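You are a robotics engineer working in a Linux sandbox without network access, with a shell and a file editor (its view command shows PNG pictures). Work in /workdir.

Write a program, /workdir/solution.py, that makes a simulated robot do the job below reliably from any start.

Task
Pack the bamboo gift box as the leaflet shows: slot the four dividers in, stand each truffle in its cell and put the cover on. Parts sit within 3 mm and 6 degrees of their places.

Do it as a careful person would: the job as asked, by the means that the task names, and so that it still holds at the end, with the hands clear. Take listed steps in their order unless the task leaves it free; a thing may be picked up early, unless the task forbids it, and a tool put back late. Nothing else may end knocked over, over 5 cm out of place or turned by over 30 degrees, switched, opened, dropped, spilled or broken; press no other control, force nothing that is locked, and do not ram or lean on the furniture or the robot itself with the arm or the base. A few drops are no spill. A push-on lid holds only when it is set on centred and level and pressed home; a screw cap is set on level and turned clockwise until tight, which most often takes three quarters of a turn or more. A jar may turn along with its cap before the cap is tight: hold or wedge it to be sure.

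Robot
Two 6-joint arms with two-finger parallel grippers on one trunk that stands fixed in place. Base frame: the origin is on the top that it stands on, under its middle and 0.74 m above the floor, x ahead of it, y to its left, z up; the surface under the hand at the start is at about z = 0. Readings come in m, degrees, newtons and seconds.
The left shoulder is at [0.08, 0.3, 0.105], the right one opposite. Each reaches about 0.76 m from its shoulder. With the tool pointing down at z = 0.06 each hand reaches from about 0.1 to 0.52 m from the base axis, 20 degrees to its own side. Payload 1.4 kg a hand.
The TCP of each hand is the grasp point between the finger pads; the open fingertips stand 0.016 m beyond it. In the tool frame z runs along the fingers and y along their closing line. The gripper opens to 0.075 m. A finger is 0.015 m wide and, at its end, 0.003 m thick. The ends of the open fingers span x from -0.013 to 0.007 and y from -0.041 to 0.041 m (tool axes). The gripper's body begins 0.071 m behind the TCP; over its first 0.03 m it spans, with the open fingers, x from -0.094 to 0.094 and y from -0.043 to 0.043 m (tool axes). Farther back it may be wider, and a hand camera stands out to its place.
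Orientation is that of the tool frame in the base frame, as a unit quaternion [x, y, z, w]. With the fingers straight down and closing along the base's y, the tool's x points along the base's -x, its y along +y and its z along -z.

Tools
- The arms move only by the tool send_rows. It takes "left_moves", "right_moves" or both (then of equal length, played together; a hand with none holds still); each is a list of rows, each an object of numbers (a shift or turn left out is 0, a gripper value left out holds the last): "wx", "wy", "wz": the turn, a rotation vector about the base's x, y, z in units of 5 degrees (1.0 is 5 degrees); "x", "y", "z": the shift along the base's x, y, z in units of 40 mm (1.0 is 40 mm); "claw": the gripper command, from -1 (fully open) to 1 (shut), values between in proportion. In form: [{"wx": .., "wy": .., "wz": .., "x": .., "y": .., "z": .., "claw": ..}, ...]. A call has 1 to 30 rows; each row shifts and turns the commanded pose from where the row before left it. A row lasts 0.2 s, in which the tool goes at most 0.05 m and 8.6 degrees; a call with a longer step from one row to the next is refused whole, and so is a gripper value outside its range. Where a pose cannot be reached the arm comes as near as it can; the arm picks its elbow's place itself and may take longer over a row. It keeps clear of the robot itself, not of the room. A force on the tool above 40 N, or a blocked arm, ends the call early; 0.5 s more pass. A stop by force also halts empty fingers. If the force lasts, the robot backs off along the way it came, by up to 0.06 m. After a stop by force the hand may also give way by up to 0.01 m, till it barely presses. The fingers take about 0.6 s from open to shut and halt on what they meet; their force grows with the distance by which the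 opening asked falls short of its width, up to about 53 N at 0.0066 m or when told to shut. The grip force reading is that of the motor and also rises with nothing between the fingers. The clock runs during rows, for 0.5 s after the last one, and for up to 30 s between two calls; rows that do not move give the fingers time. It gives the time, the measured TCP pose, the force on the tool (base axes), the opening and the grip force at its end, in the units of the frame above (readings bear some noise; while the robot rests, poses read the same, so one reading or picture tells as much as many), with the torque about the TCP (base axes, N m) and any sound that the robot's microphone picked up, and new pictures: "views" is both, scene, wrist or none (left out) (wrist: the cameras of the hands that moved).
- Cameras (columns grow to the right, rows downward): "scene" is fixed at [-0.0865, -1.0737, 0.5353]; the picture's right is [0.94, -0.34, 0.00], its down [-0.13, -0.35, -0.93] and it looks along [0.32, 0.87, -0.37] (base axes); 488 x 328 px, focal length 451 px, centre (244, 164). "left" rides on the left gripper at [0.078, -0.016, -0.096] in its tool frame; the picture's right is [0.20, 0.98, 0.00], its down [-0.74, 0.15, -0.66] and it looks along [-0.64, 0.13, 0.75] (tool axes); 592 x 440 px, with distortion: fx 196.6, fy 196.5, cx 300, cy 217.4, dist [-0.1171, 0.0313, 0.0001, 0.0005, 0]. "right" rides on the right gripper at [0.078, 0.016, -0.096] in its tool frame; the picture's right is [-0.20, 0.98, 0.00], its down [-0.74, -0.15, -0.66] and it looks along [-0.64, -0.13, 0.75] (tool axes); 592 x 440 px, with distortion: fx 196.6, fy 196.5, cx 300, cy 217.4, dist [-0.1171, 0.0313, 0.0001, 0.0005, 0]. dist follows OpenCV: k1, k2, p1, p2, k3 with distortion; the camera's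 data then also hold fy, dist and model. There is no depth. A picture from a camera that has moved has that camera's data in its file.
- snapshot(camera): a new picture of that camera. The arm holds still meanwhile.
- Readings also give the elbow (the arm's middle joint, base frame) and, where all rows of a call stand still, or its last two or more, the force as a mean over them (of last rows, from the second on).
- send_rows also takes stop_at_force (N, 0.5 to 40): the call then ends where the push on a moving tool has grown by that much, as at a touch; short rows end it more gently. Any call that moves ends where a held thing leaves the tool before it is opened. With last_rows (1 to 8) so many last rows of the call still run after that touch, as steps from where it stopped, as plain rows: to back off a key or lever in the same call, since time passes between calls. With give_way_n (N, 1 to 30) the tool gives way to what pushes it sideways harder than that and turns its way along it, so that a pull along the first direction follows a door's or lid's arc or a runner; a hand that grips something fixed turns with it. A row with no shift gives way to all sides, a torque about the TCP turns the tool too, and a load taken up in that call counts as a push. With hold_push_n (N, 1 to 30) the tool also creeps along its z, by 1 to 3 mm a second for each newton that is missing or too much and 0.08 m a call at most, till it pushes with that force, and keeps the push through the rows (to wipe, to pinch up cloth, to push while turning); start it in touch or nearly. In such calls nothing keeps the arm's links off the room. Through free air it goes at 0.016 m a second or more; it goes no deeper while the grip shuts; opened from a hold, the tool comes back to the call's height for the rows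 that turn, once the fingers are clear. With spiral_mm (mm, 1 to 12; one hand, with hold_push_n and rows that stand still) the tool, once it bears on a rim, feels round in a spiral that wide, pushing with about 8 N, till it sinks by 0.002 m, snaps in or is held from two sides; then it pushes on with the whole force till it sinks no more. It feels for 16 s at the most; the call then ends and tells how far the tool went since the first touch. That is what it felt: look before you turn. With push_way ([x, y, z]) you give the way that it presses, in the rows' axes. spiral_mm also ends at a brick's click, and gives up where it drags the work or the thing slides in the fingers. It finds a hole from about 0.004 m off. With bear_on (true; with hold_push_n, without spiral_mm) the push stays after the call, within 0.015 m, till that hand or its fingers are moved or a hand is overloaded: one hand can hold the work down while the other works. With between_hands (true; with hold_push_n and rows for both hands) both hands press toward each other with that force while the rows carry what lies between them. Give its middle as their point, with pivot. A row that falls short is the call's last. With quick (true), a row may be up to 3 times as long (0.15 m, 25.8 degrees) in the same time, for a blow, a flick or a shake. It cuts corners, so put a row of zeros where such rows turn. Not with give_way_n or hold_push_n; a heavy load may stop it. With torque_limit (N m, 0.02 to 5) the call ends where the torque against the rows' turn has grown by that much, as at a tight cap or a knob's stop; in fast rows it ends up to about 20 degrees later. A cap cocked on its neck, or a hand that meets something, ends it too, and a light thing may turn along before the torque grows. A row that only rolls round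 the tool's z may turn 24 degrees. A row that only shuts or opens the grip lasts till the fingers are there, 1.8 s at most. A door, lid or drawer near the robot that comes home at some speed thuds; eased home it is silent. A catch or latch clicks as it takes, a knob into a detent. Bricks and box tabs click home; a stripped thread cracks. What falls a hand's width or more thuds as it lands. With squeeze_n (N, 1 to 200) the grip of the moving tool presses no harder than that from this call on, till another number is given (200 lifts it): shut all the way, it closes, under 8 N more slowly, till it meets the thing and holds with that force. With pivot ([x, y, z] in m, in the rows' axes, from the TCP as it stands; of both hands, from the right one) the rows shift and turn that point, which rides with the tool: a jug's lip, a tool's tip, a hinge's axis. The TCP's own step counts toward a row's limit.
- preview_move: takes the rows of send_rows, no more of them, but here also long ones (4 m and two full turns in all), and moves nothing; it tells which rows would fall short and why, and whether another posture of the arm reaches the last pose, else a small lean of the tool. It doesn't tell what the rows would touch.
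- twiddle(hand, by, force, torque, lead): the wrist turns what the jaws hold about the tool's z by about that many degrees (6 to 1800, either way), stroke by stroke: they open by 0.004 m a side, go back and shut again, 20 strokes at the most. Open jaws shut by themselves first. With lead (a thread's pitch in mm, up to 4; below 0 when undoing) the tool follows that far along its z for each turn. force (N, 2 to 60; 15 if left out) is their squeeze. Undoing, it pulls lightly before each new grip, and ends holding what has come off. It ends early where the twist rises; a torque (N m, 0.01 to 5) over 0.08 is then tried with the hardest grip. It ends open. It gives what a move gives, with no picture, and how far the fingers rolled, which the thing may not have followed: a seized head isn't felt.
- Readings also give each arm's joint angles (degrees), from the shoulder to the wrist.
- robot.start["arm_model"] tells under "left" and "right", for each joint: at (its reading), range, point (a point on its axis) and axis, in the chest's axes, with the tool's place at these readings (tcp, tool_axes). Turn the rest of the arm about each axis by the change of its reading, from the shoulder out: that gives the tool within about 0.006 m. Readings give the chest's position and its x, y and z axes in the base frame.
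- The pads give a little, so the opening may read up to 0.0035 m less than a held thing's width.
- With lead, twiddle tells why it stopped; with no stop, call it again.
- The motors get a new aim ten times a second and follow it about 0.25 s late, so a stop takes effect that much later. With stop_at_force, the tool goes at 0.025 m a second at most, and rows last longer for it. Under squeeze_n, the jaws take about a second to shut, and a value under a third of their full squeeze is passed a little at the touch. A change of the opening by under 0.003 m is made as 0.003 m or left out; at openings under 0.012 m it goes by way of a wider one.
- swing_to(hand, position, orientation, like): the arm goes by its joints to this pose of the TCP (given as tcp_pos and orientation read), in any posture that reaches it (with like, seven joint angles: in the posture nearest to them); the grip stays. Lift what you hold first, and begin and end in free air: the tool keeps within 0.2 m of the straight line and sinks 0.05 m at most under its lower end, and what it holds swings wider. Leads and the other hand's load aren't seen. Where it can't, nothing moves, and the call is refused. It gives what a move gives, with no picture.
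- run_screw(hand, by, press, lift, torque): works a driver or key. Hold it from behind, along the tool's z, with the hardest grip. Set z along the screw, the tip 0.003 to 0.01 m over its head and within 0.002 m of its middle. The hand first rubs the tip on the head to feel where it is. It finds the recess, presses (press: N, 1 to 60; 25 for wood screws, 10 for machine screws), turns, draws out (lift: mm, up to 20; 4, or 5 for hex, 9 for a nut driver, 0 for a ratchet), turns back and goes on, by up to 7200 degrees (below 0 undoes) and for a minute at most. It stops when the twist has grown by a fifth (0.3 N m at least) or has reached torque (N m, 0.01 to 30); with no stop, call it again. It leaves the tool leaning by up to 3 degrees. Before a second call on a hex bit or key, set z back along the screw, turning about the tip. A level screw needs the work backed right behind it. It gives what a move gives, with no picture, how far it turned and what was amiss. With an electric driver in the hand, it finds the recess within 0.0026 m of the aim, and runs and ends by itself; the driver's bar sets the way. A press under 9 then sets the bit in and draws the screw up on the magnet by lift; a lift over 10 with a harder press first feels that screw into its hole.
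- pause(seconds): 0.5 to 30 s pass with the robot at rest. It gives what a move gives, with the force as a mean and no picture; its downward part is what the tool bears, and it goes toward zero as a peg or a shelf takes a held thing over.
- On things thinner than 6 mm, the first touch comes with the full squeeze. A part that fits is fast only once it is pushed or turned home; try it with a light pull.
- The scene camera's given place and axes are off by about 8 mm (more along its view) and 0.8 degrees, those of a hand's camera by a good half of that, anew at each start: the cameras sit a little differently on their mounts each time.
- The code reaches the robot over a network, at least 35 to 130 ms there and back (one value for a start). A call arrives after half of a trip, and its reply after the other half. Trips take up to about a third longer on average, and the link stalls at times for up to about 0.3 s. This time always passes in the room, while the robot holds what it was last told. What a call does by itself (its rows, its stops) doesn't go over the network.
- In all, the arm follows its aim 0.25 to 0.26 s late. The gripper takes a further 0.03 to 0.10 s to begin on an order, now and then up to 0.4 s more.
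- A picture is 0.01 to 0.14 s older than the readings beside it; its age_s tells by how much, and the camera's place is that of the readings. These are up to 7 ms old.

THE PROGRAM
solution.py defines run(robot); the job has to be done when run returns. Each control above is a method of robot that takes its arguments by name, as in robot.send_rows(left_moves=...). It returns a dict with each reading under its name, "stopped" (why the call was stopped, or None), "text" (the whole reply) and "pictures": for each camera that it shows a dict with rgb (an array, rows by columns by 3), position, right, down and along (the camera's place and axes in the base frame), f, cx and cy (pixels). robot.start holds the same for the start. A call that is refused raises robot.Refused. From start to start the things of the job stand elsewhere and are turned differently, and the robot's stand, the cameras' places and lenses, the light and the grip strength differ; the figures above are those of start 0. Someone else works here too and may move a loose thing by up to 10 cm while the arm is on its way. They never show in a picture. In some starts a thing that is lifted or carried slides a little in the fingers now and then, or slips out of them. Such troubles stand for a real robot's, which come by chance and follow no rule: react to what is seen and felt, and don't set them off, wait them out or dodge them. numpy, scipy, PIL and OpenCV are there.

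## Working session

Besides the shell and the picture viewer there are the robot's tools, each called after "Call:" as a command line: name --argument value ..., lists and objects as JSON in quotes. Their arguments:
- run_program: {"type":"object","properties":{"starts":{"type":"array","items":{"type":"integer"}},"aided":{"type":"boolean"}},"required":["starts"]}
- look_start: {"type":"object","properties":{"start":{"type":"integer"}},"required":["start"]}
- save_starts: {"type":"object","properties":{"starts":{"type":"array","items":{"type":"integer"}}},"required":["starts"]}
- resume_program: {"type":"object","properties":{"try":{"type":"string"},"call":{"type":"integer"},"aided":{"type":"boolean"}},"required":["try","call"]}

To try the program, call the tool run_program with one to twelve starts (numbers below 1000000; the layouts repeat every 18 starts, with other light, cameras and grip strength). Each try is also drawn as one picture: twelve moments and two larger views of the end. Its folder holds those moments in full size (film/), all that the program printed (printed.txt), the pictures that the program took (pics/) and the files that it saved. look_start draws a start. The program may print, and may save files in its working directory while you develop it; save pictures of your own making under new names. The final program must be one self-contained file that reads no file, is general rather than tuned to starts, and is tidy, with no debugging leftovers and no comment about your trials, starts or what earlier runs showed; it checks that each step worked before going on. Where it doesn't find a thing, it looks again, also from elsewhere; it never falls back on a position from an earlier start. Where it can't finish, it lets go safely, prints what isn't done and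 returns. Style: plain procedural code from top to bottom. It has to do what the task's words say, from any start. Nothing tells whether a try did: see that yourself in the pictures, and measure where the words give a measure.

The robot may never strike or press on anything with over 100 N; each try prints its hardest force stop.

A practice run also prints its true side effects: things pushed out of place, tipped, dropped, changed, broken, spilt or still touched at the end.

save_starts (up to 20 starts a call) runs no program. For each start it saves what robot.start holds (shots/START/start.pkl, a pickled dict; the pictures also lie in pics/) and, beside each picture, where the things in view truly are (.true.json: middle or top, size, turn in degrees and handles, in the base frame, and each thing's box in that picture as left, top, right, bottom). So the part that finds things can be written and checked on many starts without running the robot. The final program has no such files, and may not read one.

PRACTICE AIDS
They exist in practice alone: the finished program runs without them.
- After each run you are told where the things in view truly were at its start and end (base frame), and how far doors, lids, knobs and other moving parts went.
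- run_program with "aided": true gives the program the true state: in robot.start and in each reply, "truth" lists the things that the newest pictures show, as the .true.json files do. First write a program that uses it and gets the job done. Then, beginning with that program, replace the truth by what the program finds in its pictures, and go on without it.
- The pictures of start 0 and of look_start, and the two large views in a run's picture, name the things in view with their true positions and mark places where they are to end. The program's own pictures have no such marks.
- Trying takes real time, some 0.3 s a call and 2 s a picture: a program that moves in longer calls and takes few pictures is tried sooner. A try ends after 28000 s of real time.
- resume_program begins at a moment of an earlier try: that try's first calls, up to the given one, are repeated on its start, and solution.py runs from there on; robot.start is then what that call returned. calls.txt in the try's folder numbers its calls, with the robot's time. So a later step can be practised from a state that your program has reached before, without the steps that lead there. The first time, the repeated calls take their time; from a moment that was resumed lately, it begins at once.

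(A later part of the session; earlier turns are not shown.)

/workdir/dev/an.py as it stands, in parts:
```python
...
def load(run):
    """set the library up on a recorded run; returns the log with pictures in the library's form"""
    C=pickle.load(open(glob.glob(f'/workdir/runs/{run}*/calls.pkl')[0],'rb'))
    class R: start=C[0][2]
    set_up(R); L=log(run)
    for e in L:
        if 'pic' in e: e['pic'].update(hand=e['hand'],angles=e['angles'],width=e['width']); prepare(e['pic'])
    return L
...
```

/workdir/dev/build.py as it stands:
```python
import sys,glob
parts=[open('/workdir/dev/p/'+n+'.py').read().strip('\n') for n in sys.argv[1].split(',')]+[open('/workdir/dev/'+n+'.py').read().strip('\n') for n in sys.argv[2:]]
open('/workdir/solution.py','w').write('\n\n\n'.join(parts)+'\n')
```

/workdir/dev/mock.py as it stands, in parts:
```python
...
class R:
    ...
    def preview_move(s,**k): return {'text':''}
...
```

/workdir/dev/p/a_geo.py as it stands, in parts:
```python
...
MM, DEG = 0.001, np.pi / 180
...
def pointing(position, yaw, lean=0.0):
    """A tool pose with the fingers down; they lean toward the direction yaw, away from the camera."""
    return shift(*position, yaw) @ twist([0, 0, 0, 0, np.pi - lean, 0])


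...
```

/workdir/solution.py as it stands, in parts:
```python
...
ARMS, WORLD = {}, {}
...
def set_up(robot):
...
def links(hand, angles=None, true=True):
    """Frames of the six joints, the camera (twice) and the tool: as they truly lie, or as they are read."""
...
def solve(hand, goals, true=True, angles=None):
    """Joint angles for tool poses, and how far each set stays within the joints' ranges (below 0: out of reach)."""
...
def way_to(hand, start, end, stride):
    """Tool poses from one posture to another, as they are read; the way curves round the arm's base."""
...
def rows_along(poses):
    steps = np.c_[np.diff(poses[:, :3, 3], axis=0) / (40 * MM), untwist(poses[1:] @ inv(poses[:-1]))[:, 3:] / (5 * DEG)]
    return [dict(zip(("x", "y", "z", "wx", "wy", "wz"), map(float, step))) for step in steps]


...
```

```bash
cd /workdir; cat > tmp/lay.py <<'E'
import json,glob,numpy as np,cv2,pickle
LAY={}
for s in range(18):
    T=[]
    for f in glob.glob(f'/workdir/shots/{s}/pics/*.true.json'):
        for t in json.load(open(f))['things']:
            if not any(u['name']==t['name'] and np.allclose(u['centre'],t['centre'],atol=2e-3) for u in T): T.append(t)
    LAY[s]=T
if __name__=='__main__':
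    ims=[]
    for s,T in LAY.items():
        im=np.full((330,440,3),235,np.uint8); f=lambda p:(int(220-p[1]*400),int(310-p[0]*400))
        for b in((.08,.3),(.08,-.3)):
            cv2.circle(im,f(b),8,(0,0,0),-1)
            for r in (.46,.54): cv2.circle(im,f(b),int(r*400),(180,180,180))
        cv2.circle(im,f((0,0)),22,(0,0,0))
        for t in T:
            c=t['centre']
            if 'truffle' in t['name']:
                col={'d':(20,30,60),'w':(255,255,255),'p':(150,100,255)}[t['name'][0]]
                cv2.circle(im,f(c),5,col,-1); cv2.circle(im,f(c),5 if t['tilt']<10 else 8,(0,0,0) if t['tilt']<10 else (0,0,255) if t['tilt']>45 else (255,0,0))
            else:
                a=np.radians(t['yaw']); R=np.array([[np.cos(a),-np.sin(a)],[np.sin(a),np.cos(a)]])
                P=[f(c[:2]+R@(np.array(t['size'][:2])*k/2)) for k in((1,1),(1,-1),(-1,-1),(-1,1))]
                cv2.polylines(im,[np.array(P)],True,(0,90,160))
        cv2.putText(im,str(s)+' n%d'%sum('truffle' in t['name'] for t in T),(5,20),0,.6,(0,0,0)); im[0]=im[:,0]=0
        if T: ims.append(im)
        print(s,len(T),sorted(set(t['name'] for t in T))[-1:], [(t['tilt']) for t in T if 'truffle' in t['name'] and t['tilt']>3])
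    while len(ims)%4: ims.append(ims[0]*0)
    cv2.imwrite('/workdir/tmp/lay.png',np.vstack([np.hstack(ims[i:i+4]) for i in range(0,len(ims),4)]))
E
python tmp/lay.py; ls shots; ls shots/5 shots/5/pics
```

```text
0 16 ['white chocolate truffle'] [22]
1 16 ['white chocolate truffle'] []
2 16 ['white chocolate truffle'] [19]
3 16 ['white chocolate truffle'] [84]
4 16 ['white chocolate truffle'] []
5 0 [] []
6 16 ['white chocolate truffle'] []
7 16 ['white chocolate truffle'] []
8 16 ['white chocolate truffle'] [18]
9 0 [] []
10 16 ['white chocolate truffle'] []
11 16 ['white chocolate truffle'] []
12 16 ['white chocolate truffle'] []
13 16 ['white chocolate truffle'] []
14 16 ['white chocolate truffle'] [21, 16]
15 16 ['white chocolate truffle'] []
16 0 [] []
17 16 ['white chocolate truffle'] []
0
1
10
11
12
13
14
15
16
17
2
3
4
5
6
7
8
9
shots/5:
pics
start.pkl

shots/5/pics:
000_left.json
000_left.png
000_right.json
000_right.png
000_scene.json
000_scene.png
```

View /workdir/tmp/lay.png

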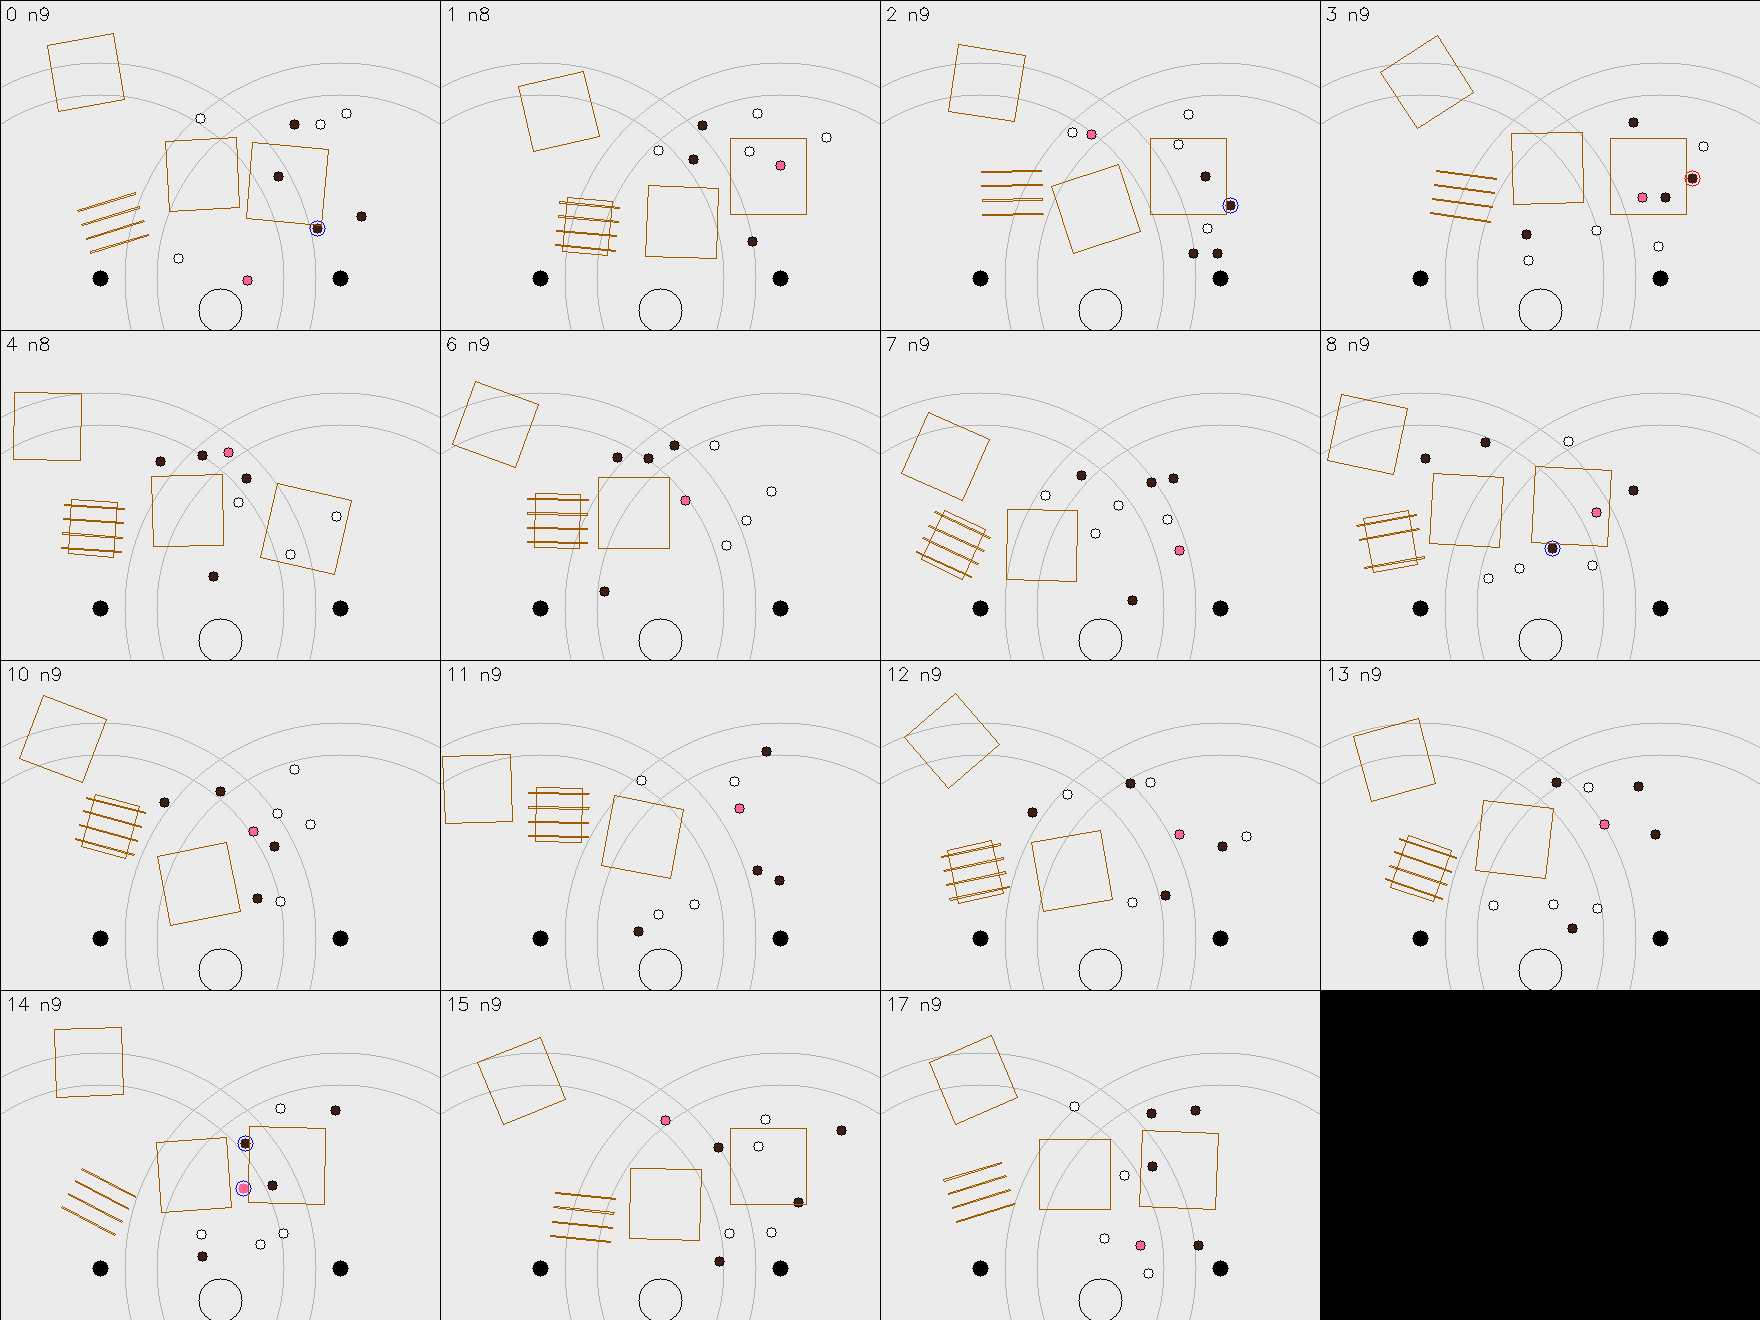

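```bash
cd /workdir; grep -il preview runs/*/calls.txt dev/*.py; cat dev/e6.py; python - <<'E'
import pickle,glob
for r in ('009_start3','009_start22','010_start23'):
    try: C=pickle.load(open(f'runs/{r}/calls.pkl','rb'))
    except Exception as e: print(r,e); continue
    print(r,len(C),C[-1][2]['time_s'] if isinstance(C[-1][2],dict) else C[-1][2]); 
    for n,k,a in C:
        if isinstance(a,str) or 'out of reach' in a.get('text','') or a.get('stopped'): print(n,(a if isinstance(a,str) else a['text'])[:420]); break
print(C[3][2].keys()); print(C[3][2]['text'])
m=C[0][2]['arm_model']['right']; print({k:m[k] for k in m})
E
cat runs/009_start3/printed.txt | tail -20; ls runs/009_start3 runs/010_start23
```

```text
dev/mock.py
def run(robot):
    set_up(Tap(robot)); rng=np.random.default_rng(0); D=[]
    F0=FRICTION.copy()
    try:
      for rep in range(3):
        for name,f,g,st in[('plain',0,1,.015),('lead',1,.3,.015),('lead.6',1,.6,.015),('slow',1,.3,.004)]:
            FRICTION[:]=F0*f; GAIN[0]=g
            for h in HANDS:
                P=around(h,rng.uniform(.25,.38),rng.uniform(-.1,.1),.075)@shift(yaw=rng.uniform(-1.5,1.5))
                move(h,shift(z=.04)@P)
                for kind,z in[('down',.02),('fix',.02),('fix2',.02),('fix3',.02),('small',.013),('small',.007),('small',0),('up',.015)]:
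                    q0=ARMS[h]['angles'].copy(); move(h,shift(z=z)@P,stride=st)
                    D.append((name,kind,h,untwist(inv(tool_pose(h))@shift(z=z)@P),q0,ARMS[h]['angles'].copy(),ARMS[h]['aim'].copy()))
    finally: pickle.dump(D,open('d.pkl','wb'))
Traceback (most recent call last):
  File "solution.py", line 785, in run
    for z,w in((.04,.002),(.027,.001),(.0205,.0007)): close_in(h,'box',shift(z=z)@g,w)
                                                      ~~~~~~~~^^^^^^^^^^^^^^^^^^^^^^^^
  File "solution.py", line 708, in close_in
    if move(hand, before @ relative, within, stride)["stopped"]:
       ~~~~^^^^^^^^^^^^^^^^^^^^^^^^^^^^^^^^^^^^^^^^^
  File "solution.py", line 751, in move2
    n=len(CALLS); r=mv(hand,goal,*a,**k); import sys
                    ~~^^^^^^^^^^^^^^^^^^
  File "solution.py", line 270, in move
    reply = send(hand, rows_to(hand, goal, stride) + [{"x": 0.0}], **options)
                       ~~~~~~~^^^^^^^^^^^^^^^^^^^^
  File "solution.py", line 238, in rows_to
    raise Trouble("a pose is out of the %s arm's reach" % hand)
<run_path>.Trouble: a pose is out of the left arm's reach
runs/009_start3:
calls.pkl
calls.txt
film
film.png
log.pkl
pics
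printed.txt
solution.py
trace.txt

runs/010_start23:
calls.txt
d.pkl
film
film.png
pics
printed.txt
solution.py
trace.txtTraceback (most recent call last):
  File "<stdin>", line 5, in <module>
KeyError: 'time_s'
```

```bash
cd /workdir; python - <<'E'
import cv2,numpy as np
ims=[cv2.resize(cv2.imread(f'shots/{s}/pics/000_scene.png')[90:328,60:440],None,fx=2,fy=2,interpolation=cv2.INTER_CUBIC) for s in (2,5,9,16)]
cv2.imwrite('tmp/m.png',np.vstack([np.hstack(ims[:2]),np.hstack(ims[2:])]))
E
```

```text
(no output)
```

View /workdir/tmp/m.png

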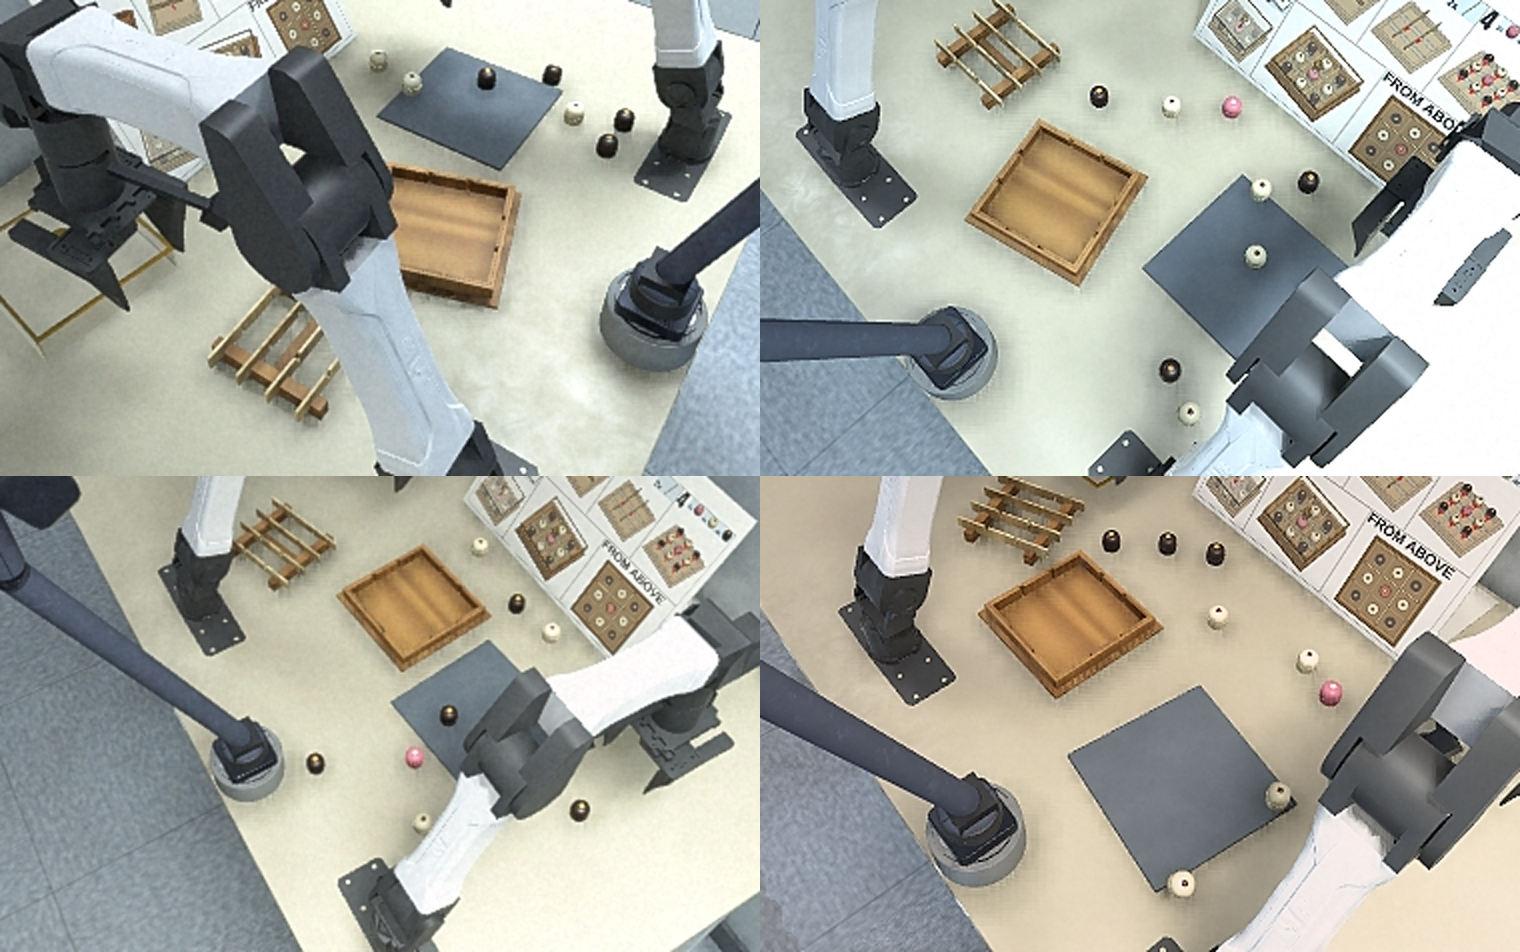

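```bash
cd /workdir; python - <<'E'
import pickle,numpy as np
np.set_printoptions(precision=3,suppress=True,linewidth=200)
for s in (0,2,5,9):
    S=pickle.load(open(f'shots/{s}/start.pkl','rb')); m=S['arm_model']['right']; print(s,S['chest position'],np.array(m['point'])[:2].ravel())
print({k:np.array(m[k]) for k in m})
E
cat > dev/e7.py <<'E'
def run(robot):
    set_up(robot); h='right'; R=[]
    here=links(h,ARMS[h]['aim'],False)[-1]
    def prev(goal):
        (end,),(m,)=solve(h,goal)
        if m<0: return 'x',None
        p=way_to(h,ARMS[h]['angles'],end,.035)[[-1]]
        try: r=robot.preview_move(right_moves=rows_along(np.concatenate([[here],p])))
        except robot.Refused as e: return 'R',str(e)
        return '?',r
    for P in[(.3,-.3),(.142,-.293),(.075,-.068),(.067,-.121),(.142,-.23)]:
        for lean in(-20,0,20):
            for yaw in range(-180,180,45):
                g=pointing((*P,.027),yaw*DEG,lean*DEG); R.append((P,lean,yaw,*prev(g),solve(h,g)[0][0]))
    import pickle; pickle.dump(R,open('d.pkl','wb'))
E
cd dev; python build.py a_geo,b_arm e7
```

```text
0 [0.0001, -0.0, 0.105] [ 0.06  -0.3   -0.041  0.08  -0.3    0.   ]
2 [-0.0, 0.0, 0.105] [ 0.06  -0.3   -0.041  0.08  -0.3    0.   ]
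5 [0.0001, -0.0002, 0.1051] [ 0.06  -0.3   -0.041  0.08  -0.3    0.   ]
9 [0.0001, 0.0002, 0.1052] [ 0.06  -0.3   -0.041  0.08  -0.3    0.   ]
{'at': array([ 0.27, 24.7 ,  0.  , 73.  , 81.76, 89.73,  0.6 ]), 'range': array([[-148.,  173.],
       [ -88.,  118.],
       [   0.,    0.],
       [   2.,  175.],
       [ -88.,   88.],
       [   2.,  178.],
       [-118.,  118.]]), 'point': array([[ 0.06 , -0.3  , -0.041],
       [ 0.08 , -0.3  ,  0.   ],
       [ 0.08 , -0.3  ,  0.   ],
       [ 0.19 , -0.299,  0.24 ],
       [ 0.441, -0.298,  0.267],
       [ 0.481, -0.298,  0.193],
       [ 0.442, -0.298,  0.157]]), 'axis': array([[ 0.   ,  0.   ,  1.   ],
       [-0.005,  1.   ,  0.   ],
       [ 0.   ,  0.   ,  0.   ],
       [-0.005,  1.   ,  0.   ],
       [-0.005,  1.   ,  0.   ],
       [-1.   , -0.005, -0.009],
       [ 0.009,  0.005, -1.   ]]), 'slides': array([False, False, False, False, False, False, False]), 'tcp': array([ 0.399, -0.297,  0.026]), 'tool_axes': array([[-1.   ,  0.006, -0.009],
       [ 0.006,  1.   ,  0.005],
       [ 0.009,  0.005, -1.   ]])}
```

Call:
run_program --starts '[2]' --aided true

```text
start 2: the program ran to its end; ended at 5 s after 88 calls; force stops 0; side effects: none; picture: runs/011_start2/film.png
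truly, at the start (base frame, m): bamboo gift box middle [0.253, 0.01, 0.013], turned -162.0 degrees; notched divider middle [0.239, 0.218, 0.021], turned -89.0 degrees; notched divider middle [0.275, 0.219, 0.021], turned -89.0 degrees; notched divider middle [0.311, 0.22, 0.021], turned -89.0 degrees; notched divider middle [0.347, 0.221, 0.021], turned -89.0 degrees; dark chocolate truffle middle [0.142, -0.233, 0.014], turned -42.0 degrees; dark chocolate truffle middle [0.334, -0.264, 0.02], turned 66.0 degrees; dark chocolate truffle middle [0.262, -0.326, 0.017], turned 124.0 degrees; dark chocolate truffle middle [0.142, -0.293, 0.014], turned 25.0 degrees; white chocolate truffle middle [0.415, -0.195, 0.02], turned 169.0 degrees; white chocolate truffle middle [0.488, -0.22, 0.014], turned 118.0 degrees; white chocolate truffle middle [0.203, -0.269, 0.014], turned 88.0 degrees; white chocolate truffle middle [0.445, 0.07, 0.014], turned 163.0 degrees; pink chocolate truffle middle [0.44, 0.021, 0.014], turned 107.0 degrees; clear box cover middle [0.567, 0.283, 0.03], turned 81.0 degrees; slate board middle [0.333, -0.22, 0.003], turned -90.0 degrees
truly, at the end (base frame, m): bamboo gift box middle [0.253, 0.01, 0.013], turned -162.0 degrees; notched divider middle [0.239, 0.218, 0.021], turned -89.0 degrees; notched divider middle [0.275, 0.219, 0.021], turned -89.0 degrees; notched divider middle [0.311, 0.22, 0.021], turned -89.0 degrees; notched divider middle [0.347, 0.221, 0.021], turned -89.0 degrees; dark chocolate truffle middle [0.142, -0.233, 0.014], turned -42.0 degrees; dark chocolate truffle middle [0.334, -0.264, 0.02], turned 66.0 degrees; dark chocolate truffle middle [0.262, -0.326, 0.017], turned 124.0 degrees; dark chocolate truffle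 middle [0.142, -0.293, 0.014], turned 25.0 degrees; white chocolate truffle middle [0.415, -0.195, 0.02], turned 169.0 degrees; white chocolate truffle middle [0.488, -0.22, 0.014], turned 118.0 degrees; white chocolate truffle middle [0.203, -0.269, 0.014], turned 88.0 degrees; white chocolate truffle middle [0.445, 0.07, 0.014], turned 163.0 degrees; pink chocolate truffle middle [0.44, 0.021, 0.014], turned 107.0 degrees; clear box cover middle [0.567, 0.283, 0.03], turned 81.0 degrees; slate board middle [0.333, -0.22, 0.003], turned -90.0 degrees
```

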